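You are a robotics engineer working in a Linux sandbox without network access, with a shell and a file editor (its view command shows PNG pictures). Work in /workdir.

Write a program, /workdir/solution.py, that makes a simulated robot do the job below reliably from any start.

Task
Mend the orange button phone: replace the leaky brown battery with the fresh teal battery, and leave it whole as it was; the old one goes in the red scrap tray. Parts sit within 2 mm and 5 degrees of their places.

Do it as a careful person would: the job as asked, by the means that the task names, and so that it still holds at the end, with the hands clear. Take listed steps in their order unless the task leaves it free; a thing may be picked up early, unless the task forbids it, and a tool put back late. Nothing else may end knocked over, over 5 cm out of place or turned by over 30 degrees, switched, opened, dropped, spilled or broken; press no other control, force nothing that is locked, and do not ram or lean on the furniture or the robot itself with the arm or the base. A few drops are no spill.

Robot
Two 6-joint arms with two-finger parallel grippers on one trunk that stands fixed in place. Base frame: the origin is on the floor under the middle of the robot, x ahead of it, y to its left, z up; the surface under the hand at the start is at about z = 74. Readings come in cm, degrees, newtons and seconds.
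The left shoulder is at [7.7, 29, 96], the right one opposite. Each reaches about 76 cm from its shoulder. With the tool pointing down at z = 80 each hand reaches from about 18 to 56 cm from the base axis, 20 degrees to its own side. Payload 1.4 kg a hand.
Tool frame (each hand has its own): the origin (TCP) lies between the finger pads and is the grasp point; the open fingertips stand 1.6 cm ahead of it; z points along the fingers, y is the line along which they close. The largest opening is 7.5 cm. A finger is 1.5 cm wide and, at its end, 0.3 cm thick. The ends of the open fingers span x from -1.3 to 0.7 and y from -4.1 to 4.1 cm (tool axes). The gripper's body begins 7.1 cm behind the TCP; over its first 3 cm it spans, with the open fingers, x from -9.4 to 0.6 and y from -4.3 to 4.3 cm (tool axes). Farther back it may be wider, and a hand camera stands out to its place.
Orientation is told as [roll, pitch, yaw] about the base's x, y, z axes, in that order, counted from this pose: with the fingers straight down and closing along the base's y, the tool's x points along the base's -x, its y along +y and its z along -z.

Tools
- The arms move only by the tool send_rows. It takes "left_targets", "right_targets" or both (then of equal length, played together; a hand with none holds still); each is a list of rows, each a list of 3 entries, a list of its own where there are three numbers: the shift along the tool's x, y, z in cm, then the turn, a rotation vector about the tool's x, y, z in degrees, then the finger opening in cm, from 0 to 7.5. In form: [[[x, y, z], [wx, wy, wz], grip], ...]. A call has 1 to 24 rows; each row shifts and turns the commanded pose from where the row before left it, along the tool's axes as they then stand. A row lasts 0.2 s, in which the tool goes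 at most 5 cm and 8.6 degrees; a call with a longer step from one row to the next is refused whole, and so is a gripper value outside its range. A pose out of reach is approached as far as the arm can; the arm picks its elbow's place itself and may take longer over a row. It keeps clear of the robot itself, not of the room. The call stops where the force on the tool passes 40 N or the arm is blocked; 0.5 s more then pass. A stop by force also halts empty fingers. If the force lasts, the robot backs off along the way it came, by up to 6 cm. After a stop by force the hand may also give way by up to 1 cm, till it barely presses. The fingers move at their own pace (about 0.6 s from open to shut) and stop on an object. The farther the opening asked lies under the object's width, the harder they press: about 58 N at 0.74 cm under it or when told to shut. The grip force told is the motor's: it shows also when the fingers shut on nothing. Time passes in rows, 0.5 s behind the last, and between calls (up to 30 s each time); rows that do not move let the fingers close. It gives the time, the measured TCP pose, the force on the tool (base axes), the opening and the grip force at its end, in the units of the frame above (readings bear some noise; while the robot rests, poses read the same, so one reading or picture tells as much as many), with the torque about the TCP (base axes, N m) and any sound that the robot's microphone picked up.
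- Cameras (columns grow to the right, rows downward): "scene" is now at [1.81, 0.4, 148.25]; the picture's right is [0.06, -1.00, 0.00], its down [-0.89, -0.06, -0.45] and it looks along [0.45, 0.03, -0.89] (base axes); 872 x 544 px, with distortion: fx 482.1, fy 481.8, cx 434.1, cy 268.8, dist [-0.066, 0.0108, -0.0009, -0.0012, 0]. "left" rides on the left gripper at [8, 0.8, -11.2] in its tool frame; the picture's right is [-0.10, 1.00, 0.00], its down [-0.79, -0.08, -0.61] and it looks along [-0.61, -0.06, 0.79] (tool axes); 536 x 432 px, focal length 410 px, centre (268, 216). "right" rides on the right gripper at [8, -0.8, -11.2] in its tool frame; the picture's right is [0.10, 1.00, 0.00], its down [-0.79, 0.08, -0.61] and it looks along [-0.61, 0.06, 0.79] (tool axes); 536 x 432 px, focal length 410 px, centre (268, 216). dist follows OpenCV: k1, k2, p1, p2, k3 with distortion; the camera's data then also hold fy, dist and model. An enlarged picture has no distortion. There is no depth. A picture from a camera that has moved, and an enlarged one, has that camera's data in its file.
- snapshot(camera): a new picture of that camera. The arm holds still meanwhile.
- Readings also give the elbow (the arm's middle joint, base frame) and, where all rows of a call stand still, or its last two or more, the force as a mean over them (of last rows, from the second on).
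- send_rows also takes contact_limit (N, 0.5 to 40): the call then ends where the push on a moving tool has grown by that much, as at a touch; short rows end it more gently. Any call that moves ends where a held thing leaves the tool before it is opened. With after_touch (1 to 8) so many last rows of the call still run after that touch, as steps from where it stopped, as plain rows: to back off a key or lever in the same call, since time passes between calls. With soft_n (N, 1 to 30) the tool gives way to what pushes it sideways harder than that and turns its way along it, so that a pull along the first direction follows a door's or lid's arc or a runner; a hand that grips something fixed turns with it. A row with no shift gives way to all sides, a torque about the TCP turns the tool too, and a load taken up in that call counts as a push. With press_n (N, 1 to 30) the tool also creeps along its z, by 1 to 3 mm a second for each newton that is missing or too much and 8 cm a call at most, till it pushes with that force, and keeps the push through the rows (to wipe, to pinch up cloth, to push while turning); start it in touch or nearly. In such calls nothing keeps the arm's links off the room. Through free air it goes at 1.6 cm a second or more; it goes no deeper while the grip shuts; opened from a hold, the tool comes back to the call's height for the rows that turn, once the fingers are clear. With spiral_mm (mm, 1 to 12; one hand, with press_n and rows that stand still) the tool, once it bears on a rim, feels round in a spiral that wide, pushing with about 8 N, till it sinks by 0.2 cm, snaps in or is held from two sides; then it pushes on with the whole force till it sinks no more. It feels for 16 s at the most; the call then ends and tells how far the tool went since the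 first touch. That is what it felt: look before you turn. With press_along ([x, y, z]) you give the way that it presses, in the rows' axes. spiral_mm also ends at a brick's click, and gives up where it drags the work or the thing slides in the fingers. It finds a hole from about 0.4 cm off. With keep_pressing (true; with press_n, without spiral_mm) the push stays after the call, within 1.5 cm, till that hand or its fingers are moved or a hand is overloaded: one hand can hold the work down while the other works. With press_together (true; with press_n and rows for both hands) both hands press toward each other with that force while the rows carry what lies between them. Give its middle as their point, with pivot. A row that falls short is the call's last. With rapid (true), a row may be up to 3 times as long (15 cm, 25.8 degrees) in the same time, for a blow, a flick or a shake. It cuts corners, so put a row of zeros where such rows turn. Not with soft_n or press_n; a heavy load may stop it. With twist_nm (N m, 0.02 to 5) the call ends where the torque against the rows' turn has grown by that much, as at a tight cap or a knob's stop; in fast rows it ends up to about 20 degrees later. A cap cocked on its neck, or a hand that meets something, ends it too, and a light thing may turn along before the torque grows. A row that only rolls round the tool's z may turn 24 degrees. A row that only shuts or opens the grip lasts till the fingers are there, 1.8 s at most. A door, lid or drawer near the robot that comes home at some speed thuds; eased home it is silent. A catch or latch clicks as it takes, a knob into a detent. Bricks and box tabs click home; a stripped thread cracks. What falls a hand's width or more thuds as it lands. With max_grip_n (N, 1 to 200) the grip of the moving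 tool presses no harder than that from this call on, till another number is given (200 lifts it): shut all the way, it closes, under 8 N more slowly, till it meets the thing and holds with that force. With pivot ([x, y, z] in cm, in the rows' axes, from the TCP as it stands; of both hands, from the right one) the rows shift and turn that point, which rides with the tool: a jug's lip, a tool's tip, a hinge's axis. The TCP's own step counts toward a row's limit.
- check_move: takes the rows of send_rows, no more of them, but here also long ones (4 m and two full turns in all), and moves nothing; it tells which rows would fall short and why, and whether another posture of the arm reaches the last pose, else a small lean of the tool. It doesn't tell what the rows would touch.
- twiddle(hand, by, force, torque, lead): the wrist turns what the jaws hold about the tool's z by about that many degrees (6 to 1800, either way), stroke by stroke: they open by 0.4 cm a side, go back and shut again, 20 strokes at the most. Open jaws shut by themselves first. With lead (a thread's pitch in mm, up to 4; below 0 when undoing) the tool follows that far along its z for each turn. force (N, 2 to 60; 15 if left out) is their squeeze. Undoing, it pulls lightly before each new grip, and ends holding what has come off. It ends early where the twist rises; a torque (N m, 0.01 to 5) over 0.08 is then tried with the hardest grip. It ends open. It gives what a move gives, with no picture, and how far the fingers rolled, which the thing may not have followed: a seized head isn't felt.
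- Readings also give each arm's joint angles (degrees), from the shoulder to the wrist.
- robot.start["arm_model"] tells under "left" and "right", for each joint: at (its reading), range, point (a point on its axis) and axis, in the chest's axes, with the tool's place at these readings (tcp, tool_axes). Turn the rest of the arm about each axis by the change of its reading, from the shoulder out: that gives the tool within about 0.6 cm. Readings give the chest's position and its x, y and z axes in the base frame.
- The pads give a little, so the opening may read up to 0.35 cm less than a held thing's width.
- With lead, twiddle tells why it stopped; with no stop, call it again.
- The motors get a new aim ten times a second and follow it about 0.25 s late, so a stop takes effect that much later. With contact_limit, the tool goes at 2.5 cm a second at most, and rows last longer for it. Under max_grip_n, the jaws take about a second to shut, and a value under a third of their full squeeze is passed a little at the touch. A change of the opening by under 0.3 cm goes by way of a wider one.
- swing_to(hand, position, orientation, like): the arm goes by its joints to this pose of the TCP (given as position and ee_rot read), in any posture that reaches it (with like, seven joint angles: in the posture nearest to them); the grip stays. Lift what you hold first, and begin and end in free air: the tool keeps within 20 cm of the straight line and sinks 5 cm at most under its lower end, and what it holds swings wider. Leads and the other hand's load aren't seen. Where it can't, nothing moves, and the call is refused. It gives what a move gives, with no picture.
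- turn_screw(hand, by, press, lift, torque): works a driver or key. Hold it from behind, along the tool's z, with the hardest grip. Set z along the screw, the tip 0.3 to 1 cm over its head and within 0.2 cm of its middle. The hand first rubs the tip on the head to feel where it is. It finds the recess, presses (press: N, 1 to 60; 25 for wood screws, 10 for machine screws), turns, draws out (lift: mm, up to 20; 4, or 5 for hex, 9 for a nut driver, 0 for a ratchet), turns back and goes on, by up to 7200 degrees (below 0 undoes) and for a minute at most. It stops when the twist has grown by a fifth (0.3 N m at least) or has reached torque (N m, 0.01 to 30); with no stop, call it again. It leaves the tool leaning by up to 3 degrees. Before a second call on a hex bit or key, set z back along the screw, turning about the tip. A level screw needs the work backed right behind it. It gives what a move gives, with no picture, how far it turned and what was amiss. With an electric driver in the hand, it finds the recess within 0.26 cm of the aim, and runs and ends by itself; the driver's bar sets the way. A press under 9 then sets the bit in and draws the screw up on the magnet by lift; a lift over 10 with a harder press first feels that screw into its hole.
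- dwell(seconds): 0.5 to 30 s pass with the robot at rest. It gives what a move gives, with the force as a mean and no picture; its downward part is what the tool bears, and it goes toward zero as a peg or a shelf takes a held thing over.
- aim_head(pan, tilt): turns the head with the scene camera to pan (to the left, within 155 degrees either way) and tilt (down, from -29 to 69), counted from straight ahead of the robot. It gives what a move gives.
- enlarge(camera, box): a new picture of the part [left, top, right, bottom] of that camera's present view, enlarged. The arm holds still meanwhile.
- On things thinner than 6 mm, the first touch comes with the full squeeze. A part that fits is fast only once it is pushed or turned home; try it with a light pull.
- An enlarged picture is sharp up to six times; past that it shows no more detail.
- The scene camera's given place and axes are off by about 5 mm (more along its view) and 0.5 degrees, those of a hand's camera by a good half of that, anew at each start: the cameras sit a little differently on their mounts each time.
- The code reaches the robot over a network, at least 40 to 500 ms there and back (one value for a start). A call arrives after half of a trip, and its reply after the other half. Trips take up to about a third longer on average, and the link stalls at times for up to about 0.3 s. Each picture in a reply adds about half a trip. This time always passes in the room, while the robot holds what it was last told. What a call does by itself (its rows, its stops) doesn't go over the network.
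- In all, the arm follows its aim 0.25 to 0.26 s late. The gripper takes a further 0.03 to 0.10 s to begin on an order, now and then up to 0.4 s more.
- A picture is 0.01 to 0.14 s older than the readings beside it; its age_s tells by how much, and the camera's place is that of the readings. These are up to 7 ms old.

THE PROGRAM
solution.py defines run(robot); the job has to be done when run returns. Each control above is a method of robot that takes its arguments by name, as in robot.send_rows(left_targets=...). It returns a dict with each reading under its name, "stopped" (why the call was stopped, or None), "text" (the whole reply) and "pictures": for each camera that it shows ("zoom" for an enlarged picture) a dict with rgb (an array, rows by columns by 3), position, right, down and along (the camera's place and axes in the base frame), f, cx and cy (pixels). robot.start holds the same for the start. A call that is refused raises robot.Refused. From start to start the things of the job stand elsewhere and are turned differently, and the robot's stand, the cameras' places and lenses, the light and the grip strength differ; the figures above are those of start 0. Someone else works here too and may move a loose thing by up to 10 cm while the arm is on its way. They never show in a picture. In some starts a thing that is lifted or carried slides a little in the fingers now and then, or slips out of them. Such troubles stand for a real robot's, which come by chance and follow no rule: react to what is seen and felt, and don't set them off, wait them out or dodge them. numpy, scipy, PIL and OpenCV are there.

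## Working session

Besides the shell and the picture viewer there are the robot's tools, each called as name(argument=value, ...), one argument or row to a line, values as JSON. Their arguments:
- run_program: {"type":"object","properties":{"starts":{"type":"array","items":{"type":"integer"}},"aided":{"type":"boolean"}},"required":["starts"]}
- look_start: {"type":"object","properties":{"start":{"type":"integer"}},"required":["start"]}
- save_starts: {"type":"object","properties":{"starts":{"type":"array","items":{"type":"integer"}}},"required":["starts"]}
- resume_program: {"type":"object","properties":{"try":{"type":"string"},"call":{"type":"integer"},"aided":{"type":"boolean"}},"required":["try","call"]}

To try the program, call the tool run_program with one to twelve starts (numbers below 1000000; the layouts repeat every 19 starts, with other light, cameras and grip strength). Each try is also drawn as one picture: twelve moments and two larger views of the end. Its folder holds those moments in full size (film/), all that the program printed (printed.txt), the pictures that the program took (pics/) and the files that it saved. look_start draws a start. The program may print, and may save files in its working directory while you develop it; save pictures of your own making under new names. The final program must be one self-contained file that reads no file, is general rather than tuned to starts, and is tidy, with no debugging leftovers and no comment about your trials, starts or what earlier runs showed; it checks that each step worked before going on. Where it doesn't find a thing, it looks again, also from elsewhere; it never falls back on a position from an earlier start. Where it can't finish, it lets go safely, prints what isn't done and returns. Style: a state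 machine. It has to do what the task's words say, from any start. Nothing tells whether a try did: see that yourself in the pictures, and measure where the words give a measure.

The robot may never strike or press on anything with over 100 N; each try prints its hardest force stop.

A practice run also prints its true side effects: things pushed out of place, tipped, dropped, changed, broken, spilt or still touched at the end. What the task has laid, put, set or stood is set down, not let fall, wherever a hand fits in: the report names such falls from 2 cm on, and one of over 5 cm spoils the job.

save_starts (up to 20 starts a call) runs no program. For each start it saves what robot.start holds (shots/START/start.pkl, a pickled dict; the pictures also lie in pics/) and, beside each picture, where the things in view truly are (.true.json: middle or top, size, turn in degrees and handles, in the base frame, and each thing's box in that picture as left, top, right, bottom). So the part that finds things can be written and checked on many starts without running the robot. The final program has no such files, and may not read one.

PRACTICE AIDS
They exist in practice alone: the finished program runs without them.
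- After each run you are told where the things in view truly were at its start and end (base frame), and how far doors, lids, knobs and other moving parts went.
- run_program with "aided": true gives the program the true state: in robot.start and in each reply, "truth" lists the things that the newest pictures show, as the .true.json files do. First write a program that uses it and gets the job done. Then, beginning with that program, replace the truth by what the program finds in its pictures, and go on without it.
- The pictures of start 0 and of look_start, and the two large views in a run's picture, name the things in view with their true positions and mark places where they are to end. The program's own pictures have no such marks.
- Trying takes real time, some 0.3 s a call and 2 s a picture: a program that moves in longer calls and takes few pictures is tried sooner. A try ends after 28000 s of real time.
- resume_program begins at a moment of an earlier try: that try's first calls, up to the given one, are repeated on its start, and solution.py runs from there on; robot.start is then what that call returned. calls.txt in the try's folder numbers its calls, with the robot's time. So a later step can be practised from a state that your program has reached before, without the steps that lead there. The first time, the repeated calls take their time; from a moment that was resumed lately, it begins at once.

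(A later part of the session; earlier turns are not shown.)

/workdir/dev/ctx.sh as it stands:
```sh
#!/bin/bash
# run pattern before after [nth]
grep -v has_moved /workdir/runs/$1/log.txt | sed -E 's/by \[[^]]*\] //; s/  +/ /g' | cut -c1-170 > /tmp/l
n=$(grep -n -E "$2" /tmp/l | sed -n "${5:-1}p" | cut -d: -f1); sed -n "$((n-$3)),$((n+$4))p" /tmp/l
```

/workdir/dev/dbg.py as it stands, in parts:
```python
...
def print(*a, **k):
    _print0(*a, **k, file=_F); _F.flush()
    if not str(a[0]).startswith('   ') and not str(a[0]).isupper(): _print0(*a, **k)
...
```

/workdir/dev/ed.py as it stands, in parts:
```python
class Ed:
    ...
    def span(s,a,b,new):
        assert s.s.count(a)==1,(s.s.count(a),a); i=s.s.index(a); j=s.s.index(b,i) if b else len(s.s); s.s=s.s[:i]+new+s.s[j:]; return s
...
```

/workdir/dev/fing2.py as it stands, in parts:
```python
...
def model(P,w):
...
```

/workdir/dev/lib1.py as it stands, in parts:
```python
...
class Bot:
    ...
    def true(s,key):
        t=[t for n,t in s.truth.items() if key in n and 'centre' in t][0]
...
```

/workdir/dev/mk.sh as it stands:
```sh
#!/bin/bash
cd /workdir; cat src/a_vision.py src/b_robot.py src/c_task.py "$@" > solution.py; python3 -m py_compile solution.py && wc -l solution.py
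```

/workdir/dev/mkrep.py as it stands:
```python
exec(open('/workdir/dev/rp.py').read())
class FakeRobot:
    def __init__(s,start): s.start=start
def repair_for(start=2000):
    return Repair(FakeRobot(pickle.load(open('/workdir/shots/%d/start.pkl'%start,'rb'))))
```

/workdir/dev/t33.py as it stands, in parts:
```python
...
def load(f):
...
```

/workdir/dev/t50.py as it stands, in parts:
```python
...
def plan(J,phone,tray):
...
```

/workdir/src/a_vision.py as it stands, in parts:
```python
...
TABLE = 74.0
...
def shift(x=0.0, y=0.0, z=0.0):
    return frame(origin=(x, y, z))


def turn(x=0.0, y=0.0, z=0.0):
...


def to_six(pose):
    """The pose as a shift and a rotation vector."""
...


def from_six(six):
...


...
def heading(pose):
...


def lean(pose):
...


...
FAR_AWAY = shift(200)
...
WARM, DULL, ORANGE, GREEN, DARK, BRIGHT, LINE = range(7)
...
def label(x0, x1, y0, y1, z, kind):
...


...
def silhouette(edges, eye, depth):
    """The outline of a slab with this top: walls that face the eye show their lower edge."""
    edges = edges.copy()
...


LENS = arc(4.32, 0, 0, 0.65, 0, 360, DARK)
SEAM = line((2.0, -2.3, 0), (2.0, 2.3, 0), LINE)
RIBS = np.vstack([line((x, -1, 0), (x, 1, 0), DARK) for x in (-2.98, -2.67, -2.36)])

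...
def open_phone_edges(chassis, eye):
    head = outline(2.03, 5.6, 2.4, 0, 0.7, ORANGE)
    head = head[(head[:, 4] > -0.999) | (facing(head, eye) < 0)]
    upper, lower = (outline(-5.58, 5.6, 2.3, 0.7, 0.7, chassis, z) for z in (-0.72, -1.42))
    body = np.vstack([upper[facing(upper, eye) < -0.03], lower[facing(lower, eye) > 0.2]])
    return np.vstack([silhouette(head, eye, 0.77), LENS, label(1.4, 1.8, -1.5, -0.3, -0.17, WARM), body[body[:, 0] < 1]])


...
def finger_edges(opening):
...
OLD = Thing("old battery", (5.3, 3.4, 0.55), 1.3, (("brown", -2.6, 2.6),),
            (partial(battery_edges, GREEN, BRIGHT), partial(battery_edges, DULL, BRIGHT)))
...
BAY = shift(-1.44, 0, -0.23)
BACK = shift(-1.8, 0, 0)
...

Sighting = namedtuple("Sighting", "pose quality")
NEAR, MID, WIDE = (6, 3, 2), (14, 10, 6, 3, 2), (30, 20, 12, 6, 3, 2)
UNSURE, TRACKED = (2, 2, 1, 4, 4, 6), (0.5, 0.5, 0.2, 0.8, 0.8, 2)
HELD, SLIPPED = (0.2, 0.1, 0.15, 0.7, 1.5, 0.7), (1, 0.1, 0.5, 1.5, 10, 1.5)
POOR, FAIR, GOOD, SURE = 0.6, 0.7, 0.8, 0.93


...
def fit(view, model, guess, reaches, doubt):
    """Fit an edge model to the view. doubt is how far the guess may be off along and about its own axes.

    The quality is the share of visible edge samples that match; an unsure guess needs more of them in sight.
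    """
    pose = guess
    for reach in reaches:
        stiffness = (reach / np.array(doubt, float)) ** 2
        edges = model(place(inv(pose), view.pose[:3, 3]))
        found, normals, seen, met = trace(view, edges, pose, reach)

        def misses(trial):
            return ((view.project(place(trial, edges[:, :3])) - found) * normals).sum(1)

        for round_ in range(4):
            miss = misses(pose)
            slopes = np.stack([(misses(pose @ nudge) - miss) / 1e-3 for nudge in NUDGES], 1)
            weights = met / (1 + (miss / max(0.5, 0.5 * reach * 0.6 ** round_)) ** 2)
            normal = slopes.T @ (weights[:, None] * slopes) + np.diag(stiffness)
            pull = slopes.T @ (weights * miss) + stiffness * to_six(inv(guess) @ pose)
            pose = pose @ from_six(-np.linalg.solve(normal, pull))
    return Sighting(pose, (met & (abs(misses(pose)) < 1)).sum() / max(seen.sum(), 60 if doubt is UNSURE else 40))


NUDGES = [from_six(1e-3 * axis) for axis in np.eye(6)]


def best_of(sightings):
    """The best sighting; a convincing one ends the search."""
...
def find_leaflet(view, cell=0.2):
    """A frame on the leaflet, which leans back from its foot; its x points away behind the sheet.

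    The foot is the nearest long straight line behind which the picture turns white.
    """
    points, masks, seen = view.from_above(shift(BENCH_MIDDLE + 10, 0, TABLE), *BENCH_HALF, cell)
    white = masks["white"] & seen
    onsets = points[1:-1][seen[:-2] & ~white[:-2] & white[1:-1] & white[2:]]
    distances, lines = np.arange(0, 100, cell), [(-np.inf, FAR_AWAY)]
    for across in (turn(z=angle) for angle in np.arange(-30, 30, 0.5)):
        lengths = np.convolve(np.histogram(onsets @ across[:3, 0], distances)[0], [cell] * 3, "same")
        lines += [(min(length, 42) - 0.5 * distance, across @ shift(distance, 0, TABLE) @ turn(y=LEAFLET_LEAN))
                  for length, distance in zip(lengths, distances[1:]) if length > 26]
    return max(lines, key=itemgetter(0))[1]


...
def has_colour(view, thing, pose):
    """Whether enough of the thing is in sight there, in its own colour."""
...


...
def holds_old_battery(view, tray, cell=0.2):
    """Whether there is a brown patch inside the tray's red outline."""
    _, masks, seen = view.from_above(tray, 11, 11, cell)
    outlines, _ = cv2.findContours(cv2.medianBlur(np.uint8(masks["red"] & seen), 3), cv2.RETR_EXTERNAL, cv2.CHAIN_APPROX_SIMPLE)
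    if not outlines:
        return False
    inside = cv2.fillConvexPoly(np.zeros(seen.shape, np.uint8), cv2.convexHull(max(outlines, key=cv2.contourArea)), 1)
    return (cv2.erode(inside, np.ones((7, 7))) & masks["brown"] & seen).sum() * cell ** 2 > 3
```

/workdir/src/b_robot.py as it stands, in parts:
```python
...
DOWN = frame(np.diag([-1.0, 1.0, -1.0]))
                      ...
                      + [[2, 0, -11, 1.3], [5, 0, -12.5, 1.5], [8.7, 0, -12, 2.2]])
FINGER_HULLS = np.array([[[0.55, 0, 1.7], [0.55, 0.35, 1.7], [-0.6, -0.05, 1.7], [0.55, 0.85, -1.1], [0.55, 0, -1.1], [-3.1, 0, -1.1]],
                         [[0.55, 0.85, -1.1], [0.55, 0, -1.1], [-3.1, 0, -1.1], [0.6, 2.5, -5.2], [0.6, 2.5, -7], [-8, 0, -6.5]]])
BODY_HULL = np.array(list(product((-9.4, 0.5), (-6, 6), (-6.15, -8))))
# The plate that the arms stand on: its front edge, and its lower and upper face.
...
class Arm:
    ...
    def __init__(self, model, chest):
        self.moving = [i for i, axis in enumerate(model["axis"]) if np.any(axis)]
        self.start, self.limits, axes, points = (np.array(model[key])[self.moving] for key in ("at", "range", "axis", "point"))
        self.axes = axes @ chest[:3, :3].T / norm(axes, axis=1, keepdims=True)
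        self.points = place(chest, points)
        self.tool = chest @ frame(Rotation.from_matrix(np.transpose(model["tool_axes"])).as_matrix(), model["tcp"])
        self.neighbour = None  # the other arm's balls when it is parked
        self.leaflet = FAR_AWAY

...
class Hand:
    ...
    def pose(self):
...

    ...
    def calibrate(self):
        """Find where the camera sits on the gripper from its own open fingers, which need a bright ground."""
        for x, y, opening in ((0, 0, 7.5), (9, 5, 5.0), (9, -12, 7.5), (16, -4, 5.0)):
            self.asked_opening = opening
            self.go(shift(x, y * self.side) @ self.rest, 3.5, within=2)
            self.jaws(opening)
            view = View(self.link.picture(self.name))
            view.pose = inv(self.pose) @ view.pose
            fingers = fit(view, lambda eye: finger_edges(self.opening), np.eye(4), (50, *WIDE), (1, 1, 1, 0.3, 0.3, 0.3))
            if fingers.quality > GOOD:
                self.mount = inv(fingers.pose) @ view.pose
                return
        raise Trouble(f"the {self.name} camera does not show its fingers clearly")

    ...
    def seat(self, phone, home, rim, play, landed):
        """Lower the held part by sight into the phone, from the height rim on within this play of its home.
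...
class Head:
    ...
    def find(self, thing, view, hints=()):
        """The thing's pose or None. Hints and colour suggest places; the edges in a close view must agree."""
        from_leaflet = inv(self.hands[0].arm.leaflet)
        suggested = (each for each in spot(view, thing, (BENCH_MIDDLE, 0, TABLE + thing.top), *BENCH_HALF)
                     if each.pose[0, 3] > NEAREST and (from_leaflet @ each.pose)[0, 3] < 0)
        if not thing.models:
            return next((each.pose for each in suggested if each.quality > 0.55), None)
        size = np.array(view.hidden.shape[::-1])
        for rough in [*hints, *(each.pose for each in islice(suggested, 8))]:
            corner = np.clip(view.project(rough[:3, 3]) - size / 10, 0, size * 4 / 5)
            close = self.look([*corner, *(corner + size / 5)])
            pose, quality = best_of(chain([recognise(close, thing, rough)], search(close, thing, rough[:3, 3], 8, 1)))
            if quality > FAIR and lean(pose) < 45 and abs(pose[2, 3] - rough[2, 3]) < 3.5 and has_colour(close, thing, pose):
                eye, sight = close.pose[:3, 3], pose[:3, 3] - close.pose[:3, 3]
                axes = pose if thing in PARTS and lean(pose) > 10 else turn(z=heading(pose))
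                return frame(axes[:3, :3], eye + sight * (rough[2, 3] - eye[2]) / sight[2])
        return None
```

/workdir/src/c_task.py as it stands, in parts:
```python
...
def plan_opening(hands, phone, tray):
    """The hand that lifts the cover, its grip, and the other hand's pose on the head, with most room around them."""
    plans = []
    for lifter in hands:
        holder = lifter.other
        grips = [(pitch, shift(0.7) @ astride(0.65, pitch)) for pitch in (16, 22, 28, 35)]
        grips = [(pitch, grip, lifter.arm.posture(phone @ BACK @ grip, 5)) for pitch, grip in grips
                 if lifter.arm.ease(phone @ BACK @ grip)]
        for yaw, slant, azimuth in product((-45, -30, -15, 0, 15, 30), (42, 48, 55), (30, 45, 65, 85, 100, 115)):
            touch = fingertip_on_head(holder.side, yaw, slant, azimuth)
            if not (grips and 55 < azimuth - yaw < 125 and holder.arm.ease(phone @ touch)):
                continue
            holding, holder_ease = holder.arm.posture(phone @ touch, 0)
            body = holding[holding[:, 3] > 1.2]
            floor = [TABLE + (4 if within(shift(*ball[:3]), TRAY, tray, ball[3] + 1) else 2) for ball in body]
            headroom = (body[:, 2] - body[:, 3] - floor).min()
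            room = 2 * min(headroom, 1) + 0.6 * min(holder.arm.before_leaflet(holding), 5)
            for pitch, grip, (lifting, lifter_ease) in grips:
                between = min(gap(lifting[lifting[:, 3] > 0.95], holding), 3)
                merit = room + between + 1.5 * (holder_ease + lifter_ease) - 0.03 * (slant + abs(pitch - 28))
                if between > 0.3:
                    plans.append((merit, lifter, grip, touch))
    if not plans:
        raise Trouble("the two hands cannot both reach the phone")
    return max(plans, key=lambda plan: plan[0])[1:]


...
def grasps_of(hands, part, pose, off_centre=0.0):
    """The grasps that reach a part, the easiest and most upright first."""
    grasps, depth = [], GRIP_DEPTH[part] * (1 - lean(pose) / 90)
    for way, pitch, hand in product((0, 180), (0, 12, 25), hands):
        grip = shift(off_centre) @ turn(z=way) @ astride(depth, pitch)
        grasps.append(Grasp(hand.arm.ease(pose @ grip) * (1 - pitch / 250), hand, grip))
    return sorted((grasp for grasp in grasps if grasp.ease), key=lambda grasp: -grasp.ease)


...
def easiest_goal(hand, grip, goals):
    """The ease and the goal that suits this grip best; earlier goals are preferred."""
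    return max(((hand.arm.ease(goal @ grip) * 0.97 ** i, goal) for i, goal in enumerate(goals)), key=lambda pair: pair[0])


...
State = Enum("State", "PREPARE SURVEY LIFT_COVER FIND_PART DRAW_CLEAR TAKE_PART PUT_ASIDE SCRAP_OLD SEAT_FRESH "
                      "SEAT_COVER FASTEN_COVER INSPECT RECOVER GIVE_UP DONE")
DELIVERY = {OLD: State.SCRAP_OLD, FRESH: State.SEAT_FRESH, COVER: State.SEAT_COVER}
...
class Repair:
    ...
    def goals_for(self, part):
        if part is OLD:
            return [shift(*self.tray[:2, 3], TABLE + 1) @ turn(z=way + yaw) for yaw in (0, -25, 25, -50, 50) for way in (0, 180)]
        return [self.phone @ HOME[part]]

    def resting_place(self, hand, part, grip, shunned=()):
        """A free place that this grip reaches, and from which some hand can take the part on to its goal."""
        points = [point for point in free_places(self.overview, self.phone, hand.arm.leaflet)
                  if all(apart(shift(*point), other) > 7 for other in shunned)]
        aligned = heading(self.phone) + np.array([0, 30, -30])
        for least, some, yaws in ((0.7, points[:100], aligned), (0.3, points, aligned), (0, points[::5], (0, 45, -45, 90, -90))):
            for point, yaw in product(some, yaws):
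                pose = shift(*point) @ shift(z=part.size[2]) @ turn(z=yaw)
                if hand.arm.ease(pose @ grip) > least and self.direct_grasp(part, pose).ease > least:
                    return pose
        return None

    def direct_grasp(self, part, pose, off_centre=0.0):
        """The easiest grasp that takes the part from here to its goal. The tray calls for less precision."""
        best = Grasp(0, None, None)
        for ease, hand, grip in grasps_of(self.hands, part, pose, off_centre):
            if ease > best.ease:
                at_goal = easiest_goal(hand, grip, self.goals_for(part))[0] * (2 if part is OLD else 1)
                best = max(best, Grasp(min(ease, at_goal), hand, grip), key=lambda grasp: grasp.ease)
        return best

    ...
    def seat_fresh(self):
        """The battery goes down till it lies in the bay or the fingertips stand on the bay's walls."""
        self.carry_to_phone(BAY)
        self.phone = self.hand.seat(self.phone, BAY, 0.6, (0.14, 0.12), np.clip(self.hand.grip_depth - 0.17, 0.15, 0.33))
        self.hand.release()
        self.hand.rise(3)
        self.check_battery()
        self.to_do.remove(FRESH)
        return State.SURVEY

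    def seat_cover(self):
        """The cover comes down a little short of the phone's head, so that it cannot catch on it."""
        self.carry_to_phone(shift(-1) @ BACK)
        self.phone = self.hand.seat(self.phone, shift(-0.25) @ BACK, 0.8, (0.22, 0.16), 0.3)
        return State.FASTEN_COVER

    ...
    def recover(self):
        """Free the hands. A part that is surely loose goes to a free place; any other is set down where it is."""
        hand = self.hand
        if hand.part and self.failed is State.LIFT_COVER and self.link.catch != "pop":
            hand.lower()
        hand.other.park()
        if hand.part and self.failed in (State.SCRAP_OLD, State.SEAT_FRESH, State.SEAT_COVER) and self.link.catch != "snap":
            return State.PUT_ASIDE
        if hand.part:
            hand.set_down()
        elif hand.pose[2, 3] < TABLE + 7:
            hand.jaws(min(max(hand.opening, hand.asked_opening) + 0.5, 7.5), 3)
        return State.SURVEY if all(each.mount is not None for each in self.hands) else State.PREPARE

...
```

```bash
cd /workdir; python3 - <<'E'
import sys; sys.path.insert(0,'dev'); from ed import Ed
with Ed('src/a_vision.py') as e:
    e.rep('''    return np.vstack([silhouette(head, eye, 0.77), LENS, label(1.4, 1.8, -1.5, -0.3, -0.17, WARM), body[body[:, 0] < 1]])''',
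          '''    return np.vstack([silhouette(head, eye, 0.77), LENS, PLUS_MARK, body[body[:, 0] < 1]])''')
    e.rep('''RIBS = np.vstack(''','''PLUS_MARK = label(1.4, 1.8, -1.5, -0.3, -0.17, WARM)
RIBS = np.vstack(''')
    e.rep('''    outlines, _ = cv2.findContours(cv2.medianBlur(np.uint8(masks["red"] & seen), 3), cv2.RETR_EXTERNAL, cv2.CHAIN_APPROX_SIMPLE)
''','''    red = cv2.medianBlur(np.uint8(masks["red"] & seen), 3)
    outlines, _ = cv2.findContours(red, cv2.RETR_EXTERNAL, cv2.CHAIN_APPROX_SIMPLE)
''')
    e.rep('cv2.fillConvexPoly(np.zeros(seen.shape, np.uint8), ','cv2.fillConvexPoly(np.zeros_like(red), ')
    e.rep('''

NUDGES = [from_six(1e-3 * axis) for axis in np.eye(6)]
''','')
    e.rep('''Sighting = namedtuple("Sighting", "pose quality")
NEAR, MID, WIDE = (6, 3, 2), (14, 10, 6, 3, 2), (30, 20, 12, 6, 3, 2)
UNSURE, TRACKED''','''Sighting = namedtuple("Sighting", "pose quality")
# How many pixels an edge is sought across, round by round.
NEAR, MID, WIDE = (6, 3, 2), (14, 10, 6, 3, 2), (30, 20, 12, 6, 3, 2)
# How far a guessed pose may be off, along and about its own axes.
UNSURE, TRACKED''')
    e.rep('''POOR, FAIR, GOOD, SURE = 0.6, 0.7, 0.8, 0.93
''','''# The quality of a fit: the share of its visible edge samples that match.
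POOR, FAIR, GOOD, SURE = 0.6, 0.7, 0.8, 0.93
NUDGES = [from_six(1e-3 * axis) for axis in np.eye(6)]
''')
    e.rep('''    """Fit an edge model to the view. doubt is how far the guess may be off along and about its own axes.

    The quality is the share of visible edge samples that match; an unsure guess needs more of them in sight.
    """
''','''    """Fit an edge model to the view by robust least squares. An unsure guess needs more of its edges in sight."""
''')
with Ed('src/b_robot.py') as e:
    e.span('FINGER_HULLS = ','BODY_HULL = ','''KNUCKLE = [[0.55, 0.85, -1.1], [0.55, 0, -1.1], [-3.1, 0, -1.1]]
FINGER_HULLS = np.array([[[0.55, 0, 1.7], [0.55, 0.35, 1.7], [-0.6, -0.05, 1.7], *KNUCKLE],
                         [*KNUCKLE, [0.6, 2.5, -5.2], [0.6, 2.5, -7], [-8, 0, -6.5]]])
''')
    e.rep('''        self.start, self.limits, axes, points = (np.array(model[key])[self.moving] for key in ("at", "range", "axis", "point"))
''','''        self.start, self.limits = (np.array(model[key])[self.moving] for key in ("at", "range"))
        axes, points = (np.array(model[key])[self.moving] for key in ("axis", "point"))
''')
    e.rep('''            fingers = fit(view, lambda eye: finger_edges(self.opening), np.eye(4), (50, *WIDE), (1, 1, 1, 0.3, 0.3, 0.3))
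''','''            edges = finger_edges(self.opening)
            fingers = fit(view, lambda eye: edges, np.eye(4), (50, *WIDE), (1, 1, 1, 0.3, 0.3, 0.3))
''')
    e.rep('''            if quality > FAIR and lean(pose) < 45 and abs(pose[2, 3] - rough[2, 3]) < 3.5 and has_colour(close, thing, pose):
''','''            plausible = quality > FAIR and lean(pose) < 45 and abs(pose[2, 3] - rough[2, 3]) < 3.5
            if plausible and has_colour(close, thing, pose):
''')
with Ed('src/c_task.py') as e:
    e.rep('''enumerate(goals)), key=lambda pair: pair[0])''','''enumerate(goals)), key=itemgetter(0))''')
    e.rep('key=lambda plan: plan[0]','key=itemgetter(0)')
    e.rep('key=lambda grasp: -grasp.ease','key=attrgetter("ease"), reverse=True')
    e.rep('key=lambda grasp: grasp.ease','key=attrgetter("ease")')
    e.rep('''            return [shift(*self.tray[:2, 3], TABLE + 1) @ turn(z=way + yaw) for yaw in (0, -25, 25, -50, 50) for way in (0, 180)]
''','''            floor = shift(*self.tray[:2, 3], TABLE + 1)
            return [floor @ turn(z=yaw + way) for yaw, way in product((0, -25, 25, -50, 50), (0, 180))]
''')
    e.rep('''        aligned = heading(self.phone) + np.array([0, 30, -30])
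        for least, some, yaws in ((0.7, points[:100], aligned), (0.3, points, aligned), (0, points[::5], (0, 45, -45, 90, -90))):
''','''        aligned, any_way = heading(self.phone) + np.array([0, 30, -30]), (0, 45, -45, 90, -90)
        for least, some, yaws in ((0.7, points[:100], aligned), (0.3, points, aligned), (0, points[::5], any_way)):
''')
    e.rep('''        self.phone = self.hand.seat(self.phone, BAY, 0.6, (0.14, 0.12), np.clip(self.hand.grip_depth - 0.17, 0.15, 0.33))
''','''        landed = np.clip(self.hand.grip_depth - 0.17, 0.15, 0.33)
        self.phone = self.hand.seat(self.phone, BAY, rim=0.6, play=(0.14, 0.12), landed=landed)
''')
    e.rep('self.hand.seat(self.phone, shift(-0.25) @ BACK, 0.8, (0.22, 0.16), 0.3)','self.hand.seat(self.phone, shift(-0.25) @ BACK, rim=0.8, play=(0.22, 0.16), landed=0.3)')
    e.rep('''self.failed in (State.SCRAP_OLD, State.SEAT_FRESH, State.SEAT_COVER) and''','''self.failed in DELIVERY.values() and''')
E
awk 'length>120{print FILENAME":"FNR": "$0}' src/*.py; dev/mk.sh dev/dbg.py; sed -n 285,345p src/a_vision.py
```

```text
1450 solution.py
TRAY = Thing("scrap tray", (15.0, 12.0, 3.0), 1.5, (("red", -7.5, 7.5),), ())
PARTS = (OLD, FRESH, COVER)

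# Where the parts belong, in the phone's frame.
BAY = shift(-1.44, 0, -0.23)
BACK = shift(-1.8, 0, 0)


def corners_of(thing, pose):
    length, width, height = thing.size
    return place(pose, list(product((-length / 2, length / 2), (-width / 2, width / 2), (0, -height))))


# ---------------------------------------------------------------- finding things

Sighting = namedtuple("Sighting", "pose quality")
# How many pixels an edge is sought across, round by round.
NEAR, MID, WIDE = (6, 3, 2), (14, 10, 6, 3, 2), (30, 20, 12, 6, 3, 2)
# How far a guessed pose may be off, along and about its own axes.
UNSURE, TRACKED = (2, 2, 1, 4, 4, 6), (0.5, 0.5, 0.2, 0.8, 0.8, 2)
HELD, SLIPPED = (0.2, 0.1, 0.15, 0.7, 1.5, 0.7), (1, 0.1, 0.5, 1.5, 10, 1.5)
# The quality of a fit: the share of its visible edge samples that match.
POOR, FAIR, GOOD, SURE = 0.6, 0.7, 0.8, 0.93
NUDGES = [from_six(1e-3 * axis) for axis in np.eye(6)]


def trace(view, edges, pose, reach):
    """Seek each edge sample across its edge, within reach pixels.

    Gives the pixels found, the normals, which samples are in sight and which of them have met an edge.
    """
    pixels = view.project(place(pose, edges[:, :3]))
    along = view.project(place(pose, edges[:, :3] + 0.01 * edges[:, 3:6])) - pixels
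    along /= norm(along, axis=1, keepdims=True) + 1e-12
    normals = np.c_[-along[:, 1], along[:, 0]]
    offsets = np.arange(-reach - 3, reach + 3.01, 0.5)
    grid = pixels[:, None] + offsets[None, :, None] * normals[:, None]
    profile = sum(view.sample(grid + side * along[:, None]) for side in (-1.5, 0, 1.5)) / 3
    value = np.zeros(profile.shape[:2])
    for kind in np.unique(edges[:, 6]):
        value[edges[:, 6] == kind] = contrast(profile[edges[:, 6] == kind], kind)
    is_line = edges[:, 6] == LINE
    ridge, step = value[:, 6:-6] - np.maximum(value[:, 1:-11], value[:, 11:-1]), value[:, 3:-9] - value[:, 9:-3]
    response = gaussian_filter1d(np.where(is_line[:, None], ridge, step), 1, axis=1) * view.shows(grid[:, 6:-6])
    best = np.argmax(response * (1 - 0.4 * (offsets[6:-6] / reach) ** 2), 1)
    index = np.arange(len(edges))

    window = profile[index[:, None], best[:, None] + np.arange(13)]
    ramp = np.einsum("nkc,nc->nk", window, window[:, :2].mean(1) - window[:, -2:].mean(1))
    slope = np.clip(ramp[:, :-1] - ramp[:, 1:], 0, None) ** 2 + 1e-9
    light = window.sum(2)
    dip = np.clip(np.minimum(light[:, :2].mean(1), light[:, -2:].mean(1))[:, None] - light, 0, None) ** 2 + 1e-9
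    fine = np.where(is_line, dip @ (np.arange(13) - 6) / dip.sum(1), slope @ (np.arange(12) - 5.5) / slope.sum(1))
    seen = view.shows(pixels)
    found = pixels + (offsets[6 + best] + 0.5 * fine)[:, None] * normals
    return found, normals, seen, seen & (response[index, best] > 0.15)


def fit(view, model, guess, reaches, doubt):
    """Fit an edge model to the view by robust least squares. An unsure guess needs more of its edges in sight."""
    pose = guess
```

run_program(
  starts=[2055,152,153,154,155,156,157,158,159,160,161,162],
  aided=true,
)

```text
start 2055: the program ran to its end; ended at 284 s after 217 calls; force stops 0; side effects: none; picture: runs/049_start2055/film.png
truly, at the start (base frame, cm): orange button phone middle [38.1, -11.9, 75.3], turned -75.0 degrees; fresh teal battery middle [39.3, -17.6, 75.6], turned -72.0 degrees; orange battery cover middle [36.4, -12.4, 75.7], turned -75.0 degrees; scrap top [37.7, 18.1, 74.4], turned -111.0 degrees; red scrap tray middle [37.7, 18.1, 75.5], turned -111.0 degrees; blue repair pad middle [34.5, -12.6, 74.6], turned -72.0 degrees; battery leaflet middle [63.7, -12.1, 87.3], turned -87.0 degrees
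truly, at the end (base frame, cm): orange button phone middle [37.7, -12.1, 75.3], turned -74.0 degrees; orange battery cover middle [35.9, -12.6, 75.7], turned -74.0 degrees; leaky brown battery middle [38.9, 18.0, 74.7], turned -91.0 degrees; scrap top [37.8, 18.1, 74.4], turned -112.0 degrees; red scrap tray middle [37.8, 18.1, 75.5], turned -112.0 degrees; blue repair pad middle [34.5, -12.6, 74.6], turned -72.0 degrees
The phone has its fresh battery and is closed; the old battery is in the scrap tray.
pictures 89

start 152: the program ran to its end; ended at 294 s after 195 calls; force stops 0; side effects: none; picture: runs/049_start152/film.png
truly, at the start (base frame, cm): orange button phone middle [37.4, -5.7, 75.3], turned -124.0 degrees; fresh teal battery middle [38.5, -13.6, 75.6], turned -122.0 degrees; orange battery cover middle [35.9, -4.7, 75.7], turned -124.0 degrees; scrap top [33.9, 23.1, 74.4], turned -90.0 degrees; red scrap tray middle [33.9, 23.1, 75.5], turned -90.0 degrees; blue repair pad middle [39.2, -6.7, 74.6], turned -122.0 degrees; battery leaflet middle [71.4, -16.7, 87.3], turned -77.0 degrees
truly, at the end (base frame, cm): orange button phone middle [37.0, -6.0, 75.3], turned -126.0 degrees; orange battery cover middle [35.5, -5.0, 75.7], turned -126.0 degrees; leaky brown battery middle [34.0, 24.3, 74.7], turned -91.0 degrees; scrap top [33.9, 23.1, 74.4], turned -91.0 degrees; red scrap tray middle [33.9, 23.1, 75.5], turned -91.0 degrees; blue repair pad middle [39.1, -6.7, 74.6], turned -122.0 degrees
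The phone has its fresh battery and is closed; the old battery is in the scrap tray.
pictures 78

start 153: the program ran to its end; ended at 247 s after 198 calls; force stops 0; side effects: none; picture: runs/049_start153/film.png
truly, at the start (base frame, cm): orange button phone middle [37.1, -4.2, 75.3], turned -127.0 degrees; fresh teal battery middle [37.8, -16.9, 75.6], turned -115.0 degrees; orange battery cover middle [35.7, -3.2, 75.7], turned -127.0 degrees; scrap top [27.7, 19.2, 74.4], turned -91.0 degrees; blue repair pad middle [37.7, -10.0, 74.6], turned -115.0 degrees; red scrap tray middle [27.7, 19.2, 75.5], turned -91.0 degrees; battery leaflet middle [69.7, -0.2, 87.3], turned -95.0 degrees
truly, at the end (base frame, cm): orange button phone middle [36.7, -4.5, 75.3], turned -128.0 degrees; orange battery cover middle [35.3, -3.4, 75.7], turned -128.0 degrees; leaky brown battery middle [28.5, 19.4, 74.7], turned -114.0 degrees; scrap top [27.7, 19.2, 74.4], turned -91.0 degrees; red scrap tray middle [27.7, 19.2, 75.5], turned -91.0 degrees; blue repair pad middle [37.7, -10.0, 74.6], turned -115.0 degrees
The phone has its fresh battery and is closed; the old battery is in the scrap tray.
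pictures 79

start 154: the program ran to its end; ended at 327 s after 222 calls; force stops 0; side effects: none; picture: runs/049_start154/film.png
truly, at the start (base frame, cm): orange button phone middle [42.8, -2.8, 75.3], turned -113.0 degrees; fresh teal battery middle [46.6, -13.8, 75.6], turned -98.0 degrees; orange battery cover middle [41.2, -2.1, 75.7], turned -113.0 degrees; scrap top [56.4, 14.7, 74.4], turned -77.0 degrees; blue repair pad middle [44.5, -7.2, 74.6], turned -98.0 degrees; red scrap tray middle [56.4, 14.7, 75.5], turned -77.0 degrees
truly, at the end (base frame, cm): orange button phone middle [42.5, -2.3, 75.3], turned -113.0 degrees; orange battery cover middle [40.8, -1.6, 75.7], turned -113.0 degrees; leaky brown battery middle [57.2, 15.7, 74.7], turned -92.0 degrees; scrap top [56.4, 14.7, 74.4], turned -77.0 degrees; blue repair pad middle [44.5, -7.2, 74.6], turned -98.0 degrees; red scrap tray middle [56.4, 14.7, 75.5], turned -77.0 degrees
The phone has its fresh battery and is closed; the old battery is in the scrap tray.
pictures 86

start 155: the program ran to its end; ended at 255 s after 197 calls; force stops 0; side effects: none; picture: runs/049_start155/film.png
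truly, at the start (base frame, cm): orange button phone middle [38.1, -11.9, 75.3], turned -75.0 degrees; fresh teal battery middle [39.3, -17.6, 75.6], turned -72.0 degrees; orange battery cover middle [36.4, -12.4, 75.7], turned -75.0 degrees; scrap top [37.7, 18.1, 74.4], turned -111.0 degrees; blue repair pad middle [34.5, -12.6, 74.6], turned -72.0 degrees; red scrap tray middle [37.7, 18.1, 75.5], turned -111.0 degrees; battery leaflet middle [63.7, -12.1, 87.3], turned -87.0 degrees
truly, at the end (base frame, cm): orange button phone middle [37.9, -11.9, 75.3], turned -72.0 degrees; orange battery cover middle [36.2, -12.5, 75.7], turned -72.0 degrees; leaky brown battery middle [38.5, 17.5, 74.7], turned -91.0 degrees; scrap top [37.8, 18.1, 74.4], turned -112.0 degrees; red scrap tray middle [37.8, 18.1, 75.5], turned -112.0 degrees; blue repair pad middle [34.5, -12.6, 74.6], turned -72.0 degrees
The phone has its fresh battery and is closed; the old battery is in the scrap tray.
pictures 79

start 156: the program ran to its end; ended at 309 s after 210 calls; force stops 0; side effects: none; picture: runs/049_start156/film.png
truly, at the start (base frame, cm): orange button phone middle [38.1, -7.1, 75.3], turned -136.0 degrees; fresh teal battery middle [38.9, -19.4, 75.6], turned -118.0 degrees; orange battery cover middle [36.8, -5.9, 75.7], turned -136.0 degrees; scrap top [45.0, 19.9, 74.4], turned -127.0 degrees; blue repair pad middle [39.1, -12.5, 74.6], turned -118.0 degrees; red scrap tray middle [45.0, 19.9, 75.5], turned -127.0 degrees; battery leaflet middle [69.5, -14.0, 87.3], turned -92.0 degrees
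truly, at the end (base frame, cm): orange button phone middle [37.0, -7.4, 75.3], turned -134.0 degrees; orange battery cover middle [35.7, -6.2, 75.7], turned -134.0 degrees; leaky brown battery middle [45.8, 18.9, 74.7], turned -87.0 degrees; scrap top [45.0, 19.9, 74.4], turned -127.0 degrees; red scrap tray middle [45.0, 19.9, 75.5], turned -127.0 degrees; blue repair pad middle [39.1, -12.5, 74.6], turned -118.0 degrees
The phone has its fresh battery and is closed; the old battery is in the scrap tray.
pictures 79

start 157: the program ran to its end; ended at 320 s after 209 calls; force stops 0; side effects: none; picture: runs/049_start157/film.png
truly, at the start (base frame, cm): orange button phone middle [42.8, -4.7, 75.3], turned -71.0 degrees; fresh teal battery middle [47.5, -12.9, 75.6], turned -59.0 degrees; orange battery cover middle [41.1, -5.3, 75.7], turned -71.0 degrees; scrap top [48.6, 25.4, 74.4], turned -63.0 degrees; blue repair pad middle [41.7, -9.1, 74.6], turned -59.0 degrees; red scrap tray middle [48.6, 25.4, 75.5], turned -63.0 degrees; battery leaflet middle [74.7, 4.0, 87.3], turned -92.0 degrees
truly, at the end (base frame, cm): orange button phone middle [42.4, -4.6, 75.3], turned -67.0 degrees; orange battery cover middle [40.8, -5.3, 75.7], turned -67.0 degrees; leaky brown battery middle [51.4, 26.4, 74.7], turned -91.0 degrees; scrap top [48.6, 25.4, 74.4], turned -63.0 degrees; red scrap tray middle [48.6, 25.4, 75.5], turned -63.0 degrees; blue repair pad middle [41.8, -9.1, 74.6], turned -59.0 degrees
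The phone has its fresh battery and is closed; the old battery is in the scrap tray.
pictures 82

start 158: the program ran to its end; ended at 336 s after 211 calls; force stops 0; side effects: none; picture: runs/049_start158/film.png
truly, at the start (base frame, cm): orange button phone middle [41.1, -11.3, 75.3], turned -71.0 degrees; fresh teal battery middle [49.3, -21.3, 75.6], turned -81.0 degrees; orange battery cover middle [39.4, -11.9, 75.7], turned -71.0 degrees; scrap top [33.2, 10.1, 74.4], turned -92.0 degrees; red scrap tray middle [33.2, 10.1, 75.5], turned -92.0 degrees; blue repair pad middle [45.4, -15.6, 74.6], turned -81.0 degrees
truly, at the end (base frame, cm): orange button phone middle [40.8, -10.6, 75.3], turned -69.0 degrees; fresh teal battery middle [39.4, -11.1, 75.6], turned -69.0 degrees; orange battery cover middle [39.1, -11.2, 75.7], turned -69.0 degrees; leaky brown battery middle [34.5, 10.9, 74.7], turned -139.0 degrees; scrap top [33.2, 10.1, 74.4], turned -92.0 degrees; red scrap tray middle [33.2, 10.1, 75.5], turned -92.0 degrees; blue repair pad middle [45.4, -15.6, 74.6], turned -81.0 degrees
The phone has its fresh battery and is closed; the old battery is in the scrap tray.
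pictures 85

start 159: the program ran to its end; ended at 400 s after 137 calls; force stops 0; side effects: none; picture: runs/049_start159/film.png
truly, at the start (base frame, cm): orange button phone middle [50.0, -6.2, 75.3], turned -100.0 degrees; fresh teal battery middle [45.8, -14.0, 75.6], turned -113.0 degrees; orange battery cover middle [48.2, -5.9, 75.7], turned -100.0 degrees; scrap top [58.2, 16.9, 74.4], turned -97.0 degrees; blue repair pad middle [45.5, -7.1, 74.6], turned -113.0 degrees; red scrap tray middle [58.2, 16.9, 75.5], turned -97.0 degrees
truly, at the end (base frame, cm): orange button phone middle [50.0, -6.3, 75.3], turned -100.0 degrees; fresh teal battery middle [45.8, -14.0, 75.6], turned -113.0 degrees; orange battery cover middle [34.1, -21.4, 74.4], turned -130.0 degrees; leaky brown battery middle [48.6, -6.1, 75.6], turned -100.0 degrees; scrap top [58.2, 16.9, 74.4], turned -97.0 degrees; blue repair pad middle [45.5, -7.1, 74.6], turned -113.0 degrees; red scrap tray middle [58.2, 16.9, 75.5], turned -97.0 degrees
  trouble: no hand can take the old battery to its place
  trouble: no hand can take the old battery to its place
  trouble: no hand can take the old battery to its place
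  trouble: no hand can take the old battery to its place
  trouble: no hand can take the old battery to its place
  trouble: no hand can take the old battery to its place
  trouble: no hand can take the old battery to its place
  trouble: no hand can take the old battery to its place
Not done: the old battery is not in its place, the fresh battery is not in its place, the cover is not in its place
pictures 65

start 160: the program ran to its end; ended at 260 s after 204 calls; force stops 0; side effects: none; picture: runs/049_start160/film.png
truly, at the start (base frame, cm): orange button phone middle [31.0, -16.6, 75.3], turned -128.0 degrees; fresh teal battery middle [29.7, -29.6, 75.6], turned -125.0 degrees; orange battery cover middle [29.6, -15.5, 75.7], turned -128.0 degrees; scrap top [26.4, 6.1, 74.4], turned -55.0 degrees; red scrap tray middle [26.4, 6.1, 75.5], turned -55.0 degrees; blue repair pad middle [30.8, -22.8, 74.6], turned -125.0 degrees; battery leaflet middle [65.6, -15.9, 87.3], turned -85.0 degrees
truly, at the end (base frame, cm): orange button phone middle [31.2, -16.2, 75.3], turned -129.0 degrees; orange battery cover middle [29.8, -15.1, 75.7], turned -129.0 degrees; leaky brown battery middle [27.0, 6.7, 74.7], turned -93.0 degrees; scrap top [26.4, 6.1, 74.4], turned -55.0 degrees; blue repair pad middle [30.8, -22.8, 74.6], turned -125.0 degrees; red scrap tray middle [26.4, 6.1, 75.5], turned -55.0 degrees
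The phone has its fresh battery and is closed; the old battery is in the scrap tray.
pictures 83

start 161: the program ran to its end; ended at 282 s after 216 calls; force stops 0; side effects: none; picture: runs/049_start161/film.png
truly, at the start (base frame, cm): orange button phone middle [38.0, -1.7, 75.3], turned -85.0 degrees; fresh teal battery middle [45.1, -8.6, 75.6], turned -75.0 degrees; orange battery cover middle [36.2, -1.9, 75.7], turned -85.0 degrees; scrap top [25.4, 19.5, 74.4], turned -71.0 degrees; red scrap tray middle [25.4, 19.5, 75.5], turned -71.0 degrees; blue repair pad middle [40.6, -3.4, 74.6], turned -75.0 degrees; battery leaflet middle [68.6, -6.1, 87.3], turned -84.0 degrees
truly, at the end (base frame, cm): orange button phone middle [37.7, -2.5, 75.3], turned -84.0 degrees; orange battery cover middle [35.9, -2.7, 75.7], turned -84.0 degrees; leaky brown battery middle [25.6, 19.8, 74.7], turned -88.0 degrees; scrap top [25.4, 19.5, 74.4], turned -71.0 degrees; red scrap tray middle [25.4, 19.5, 75.5], turned -71.0 degrees; blue repair pad middle [40.6, -3.4, 74.6], turned -75.0 degrees
The phone has its fresh battery and is closed; the old battery is in the scrap tray.
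pictures 84

start 162: the program ran to its end; ended at 334 s after 198 calls; force stops 0; side effects: none; picture: runs/049_start162/film.png
truly, at the start (base frame, cm): orange button phone middle [39.6, -19.3, 75.3], turned -81.0 degrees; fresh teal battery middle [49.0, -25.5, 75.6], turned -75.0 degrees; orange battery cover middle [37.8, -19.6, 75.7], turned -81.0 degrees; scrap top [38.9, 5.0, 74.4], turned -103.0 degrees; red scrap tray middle [38.9, 5.0, 75.5], turned -103.0 degrees; blue repair pad middle [44.5, -20.3, 74.6], turned -75.0 degrees
truly, at the end (base frame, cm): orange button phone middle [39.1, -18.5, 75.3], turned -78.0 degrees; fresh teal battery middle [37.7, -18.8, 75.6], turned -78.0 degrees; orange battery cover middle [37.4, -18.9, 75.7], turned -78.0 degrees; leaky brown battery middle [41.4, 5.8, 74.7], turned -139.0 degrees; scrap top [38.9, 5.0, 74.4], turned -103.0 degrees; blue repair pad middle [44.5, -20.3, 74.6], turned -75.0 degrees; red scrap tray middle [38.9, 5.0, 75.5], turned -103.0 degrees
The phone has its fresh battery and is closed; the old battery is in the scrap tray.
pictures 80
```

```bash
cd /workdir; python3 dev/sum.py 049; dev/ctx.sh 049_start159 "no hand can" 16 1;  grep -h "leaflet \[" runs/049_start159/log.txt runs/048_start140/log.txt| head -20 | uniq -f1
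```

```text
049_start152 L0: LIFT3(pop) aside take5 SCRAP take2 FRESH5 take3 COVER4 FAST1(snap) I | F13 ph0.5
049_start153 L1: LIFT3(pop) aside take4 SCRAP take2 FRESH3 take6 COVER4 FAST2(snap) I | F12 ph0.5
049_start154 L2: LIFT4(pop) aside take4 SCRAP take4 FRESH5 take4 COVER5 FAST4(snap) I | F13 ph0.6
049_start155 L3: LIFT3(pop) aside take2 SCRAP take3 FRESH5 take4 COVER4 FAST3(snap) I | F11 ph0.2
049_start156 L4: LIFT3(pop) aside take2 SCRAP take2 FRESH4 take4 COVER4 FAST4(snap) I | F13 ph1.1
049_start157 L5: LIFT4(pop) aside take5 SCRAP take2 FRESH8 take2 COVER4 FAST2(snap) I | F13 ph0.4
049_start158 L6: LIFT5(pop) aside take2 SCRAP take2 FRESH4 take9 COVER3 FAST2(snap) I | F12 ph0.8
049_start159 L7: LIFT5(pop) aside take[!no hand can take the old battery to its place] REC take[!no hand can take the old battery to its place] REC take[!no hand can take the old battery to its place] REC take[!no hand can take the old battery to its place] REC take[!no hand can take the old battery to its place] REC take[!no hand can take the old battery to its place] REC take[!no hand can take the old battery to its place] REC take[!no hand can take the old battery to its place] GIVEUP | F12 ph0.1
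049_start160 L8: LIFT5(pop) aside take3 SCRAP take2 FRESH5 take4 COVER6 FAST3(snap) I | F13 ph0.4
049_start161 L9: LIFT4(pop) aside take2 SCRAP take3 FRESH6 take4 COVER5 FAST4(snap) I | F12 ph0.9
049_start162 L10: LIFT4(pop) aside take4 SCRAP take3 FRESH5 take2 COVER6 FAST1(snap) I | F11 ph0.9
049_start2055 L3: LIFT7(pop) aside take4 SCRAP take3 FRESH10 take3 COVER4 FAST3(snap) I | F13 ph0.4
 ERR [-10.31 55.91 15.72 6.23 36.87 55.02] go<park<locate
 L t97 move<go<park n17 -> [24.17, 34.09, 96.5] [-0.7, 0.0, 20.4] F [-1.1, -0.2, -1.4] w 5.81 
 ERR [ 0.17 0.09 -0.5 -0.66 -0.24 0.4 ] go<park<locate
 #18 spot scrap tray [(0.66, array([60., 17., -5.]))]
 #18 leaflet [63.51 6.11 74. -1.44 29.98 5.37]
 #18 holds_old False
 #19 spot closed phone [(0.69, array([ 32.5, -20.5, -40. ]))]
 #20 recognise closed phone q0.48 [ 32.69 -20.57 75.36 -5.95 1.76 139.5 ] find<locate<find_phone
 #20 spot closed phone [(0.7, array([ 32.5, -20.5, -40. ])), (0.32, array([ 36.25, -23.5 , -40. ]))]
 #20 recognise closed phone q0.48 [ 32.69 -20.57 75.36 -5.95 1.76 139.5 ] search<best_of<find
 #19 spot open phone [(0.84, array([ 50.25, -6.5 , -10. ]))]
 #21 recognise open phone q0.98 [50.28 -6.62 76.53 -0.21 -0.63 -9.05] find<locate<find_phone
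FIND_PART
 #22 spot old battery [(0.76, array([ 49.25, -6.5 , -10. ])), (0.76, array([ 21.25, -39. , -85. ])), (0.61, array([ 20.75, -23. , -90. ])), (0.6, array([ 21. , -29.25, -9
 #23 recognise old battery q1.00 [48.98 -6.43 76.13 -0.09 -0.43 -9.37] find<locate<find_part
TAKE_PART
 trouble: no hand can take the old battery to its place
RECOVER
    #3 leaflet [63.51  6.11 74.   -1.44 29.98  5.37]
```

```bash
cd /workdir; python3 - <<'E'
exec(open('/workdir/dev/mkrep.py').read())
R=repair_for(2002); R.phone=shift(50.28,-6.62,76.1)@turn(z=-9)
print([t for t in json.load(open('/workdir/shots/2002/pics/000_scene.true.json'))['things'] if 'leaf' in t['name'] or 'tray' in t['name']])
pose=shift(48.98,-6.43,75.3)@turn(z=-9.4)
for leaf in (from_six([63.51,6.11,74.,-1.44,29.98,5.37]),FAR_AWAY):
  for h in R.hands: h.arm.leaflet=leaf
  for x in (61,60,59,58,57,56):
    R.tray=shift(x,17,75.5)@turn(z=-5); print(x,[(g.hand.name[0],int(to_six(g.grip@DOWN)[4]),round(float(g.ease),2),round(float(easiest_goal(g.hand,g.grip,R.goals_for(OLD))[0]),2)) for g in grasps_of(R.hands,OLD,pose)])
E
python3 - <<'E'
import cv2,glob
f=sorted(glob.glob('/workdir/runs/049_start159/pics/*scene.png'))[1]; im=cv2.imread(f); cv2.imwrite('/workdir/v/m.jpg',im)
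E
```

```text
[{'name': 'red scrap tray', 'centre': [58.2, 16.9, 75.5], 'size': [12.0, 15.0, 3.0], 'yaw': -97.0, 'tilt': 0, 'foot_top_z': [74.0, 77.0], 'box': [366, 210, 408, 273]}]
61 [('r', -24, 0.9, 0.0), ('r', -12, 0.78, 0.0), ('l', -24, 0.37, 0.0)]
60 [('r', -24, 0.9, 0.0), ('r', -12, 0.78, 0.0), ('l', -24, 0.37, 0.0)]
59 [('r', -24, 0.9, 0.0), ('r', -12, 0.78, 0.0), ('l', -24, 0.37, 0.89)]
58 [('r', -24, 0.9, 0.0), ('r', -12, 0.78, 0.0), ('l', -24, 0.37, 1.0)]
57 [('r', -24, 0.9, 0.0), ('r', -12, 0.78, 0.0), ('l', -24, 0.37, 1.0)]
56 [('r', -24, 0.9, 0.0), ('r', -12, 0.78, 0.0), ('l', -24, 0.37, 1.0)]
61 [('r', -24, 0.9, 0.0), ('r', -12, 0.78, 0.0), ('l', -24, 0.37, 0.55)]
60 [('r', -24, 0.9, 0.0), ('r', -12, 0.78, 0.0), ('l', -24, 0.37, 0.73)]
59 [('r', -24, 0.9, 0.0), ('r', -12, 0.78, 0.0), ('l', -24, 0.37, 0.89)]
58 [('r', -24, 0.9, 0.0), ('r', -12, 0.78, 0.0), ('l', -24, 0.37, 1.0)]
57 [('r', -24, 0.9, 0.0), ('r', -12, 0.78, 0.0), ('l', -24, 0.37, 1.0)]
56 [('r', -24, 0.9, 0.0), ('r', -12, 0.78, 0.0), ('l', -24, 0.37, 1.0)]
```

View /workdir/v/m.jpg

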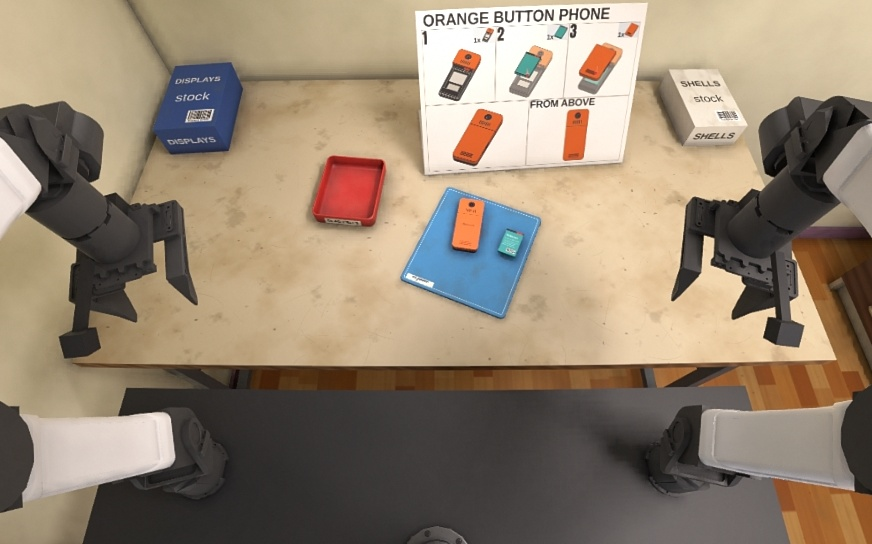

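```bash
cd /workdir; for d in runs/048* runs/049*; do echo $d $(stat -c %y $d/pics/000_scene.png | cut -c12-19) $(stat -c %y $d/film.png | cut -c12-19) $(stat -c %y $d/log.txt | cut -c12-19); done; uptime; ps aux --sort=-%cpu | head -5 | cut -c1-200; df -h /workdir | tail -1; du -sh runs; grep -n "leaflet" src/*.py | cut -c1-170
```

```text
runs/048_start140 00:00:00 00:00:00 02:23:51
runs/048_start149 00:00:00 00:00:00 02:24:09
runs/048_start150 00:00:00 00:00:00 02:23:50
runs/048_start2041 00:00:00 00:00:00 02:22:18
runs/048_start2044 00:00:00 00:00:00 02:23:12
runs/048_start2055 00:00:00 00:00:00 02:30:43
runs/048_start2071 00:00:00 00:00:00 02:25:12
runs/048_start2094 00:00:00 00:00:00 02:24:02
runs/049_start152 00:00:00 00:00:00 02:43:14
runs/049_start153 00:00:00 00:00:00 02:42:06
runs/049_start154 00:00:00 00:00:00 02:44:11
runs/049_start155 00:00:00 00:00:00 02:43:08
runs/049_start156 00:00:00 00:00:00 02:43:45
runs/049_start157 00:00:00 00:00:00 02:43:27
runs/049_start158 00:00:00 00:00:00 02:43:09
runs/049_start159 00:00:00 00:00:00 05:02:57
runs/049_start160 00:00:00 00:00:00 02:42:09
runs/049_start161 00:00:00 00:00:00 02:43:31
runs/049_start162 00:00:00 00:00:00 02:43:43
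runs/049_start2055 00:00:00 00:00:00 02:42:42
 05:04:28 up 12:17,  0 users,  load average: 0.37, 0.81, 0.93
USER       PID %CPU %MEM    VSZ   RSS TTY      STAT START   TIME COMMAND
agent    11214  6.3  0.0   5688  2944 ?        S    05:04   0:00 bash /dev/fd/3
root         1  0.7  0.3  68556 13884 ?        S<Ll Dec21   5:22 /process_api --firecracker-init --addr 0.0.0.0:2024 --max-ws-buffer-size 32768 --block-local-connections --log-vsock-port 5002 --contro
root      7715  0.4  0.0      0     0 ?        I    Dec21   1:36 [kdamond.0]
/dev/vda        252G  8.7G   73G  11% /
6.8G	runs
src/a_vision.py:415:def find_leaflet(view, cell=0.2):
src/a_vision.py:416:    """A frame on the leaflet, which leans back from its foot; its x points away behind the sheet.
src/a_vision.py:431:def free_places(view, near, leaflet, cell=0.5):
src/a_vision.py:432:    """Points of bare table for a part, well clear of the leaflet. Near and roomy ones come first."""
src/a_vision.py:436:    free = (room > 5.2) & (place(inv(leaflet), points)[..., 0] < -11)
src/b_robot.py:63:        self.leaflet = FAR_AWAY
src/b_robot.py:99:    def before_leaflet(self, balls):
src/b_robot.py:100:        return -(place(inv(self.leaflet), balls[:, :3])[:, 0] + balls[:, 3]).max()
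src/b_robot.py:103:        """The arm at this pose, or None where that is out of reach or too near the robot's stand or the leaflet."""
src/b_robot.py:110:        if to_stand.min() < 0.7 or self.before_leaflet(balls) < 2:
src/b_robot.py:442:        from_leaflet = inv(self.hands[0].arm.leaflet)
src/b_robot.py:444:                     if each.pose[0, 3] > NEAREST and (from_leaflet @ each.pose)[0, 3] < 0)
src/c_task.py:39:            room = 2 * min(headroom, 1) + 0.6 * min(holder.arm.before_leaflet(holding), 5)
src/c_task.py:161:        points = [point for point in free_places(self.overview, self.phone, hand.arm.leaflet)
src/c_task.py:262:        leaflet = find_leaflet(self.overview)
src/c_task.py:264:            hand.arm.leaflet = leaflet
```

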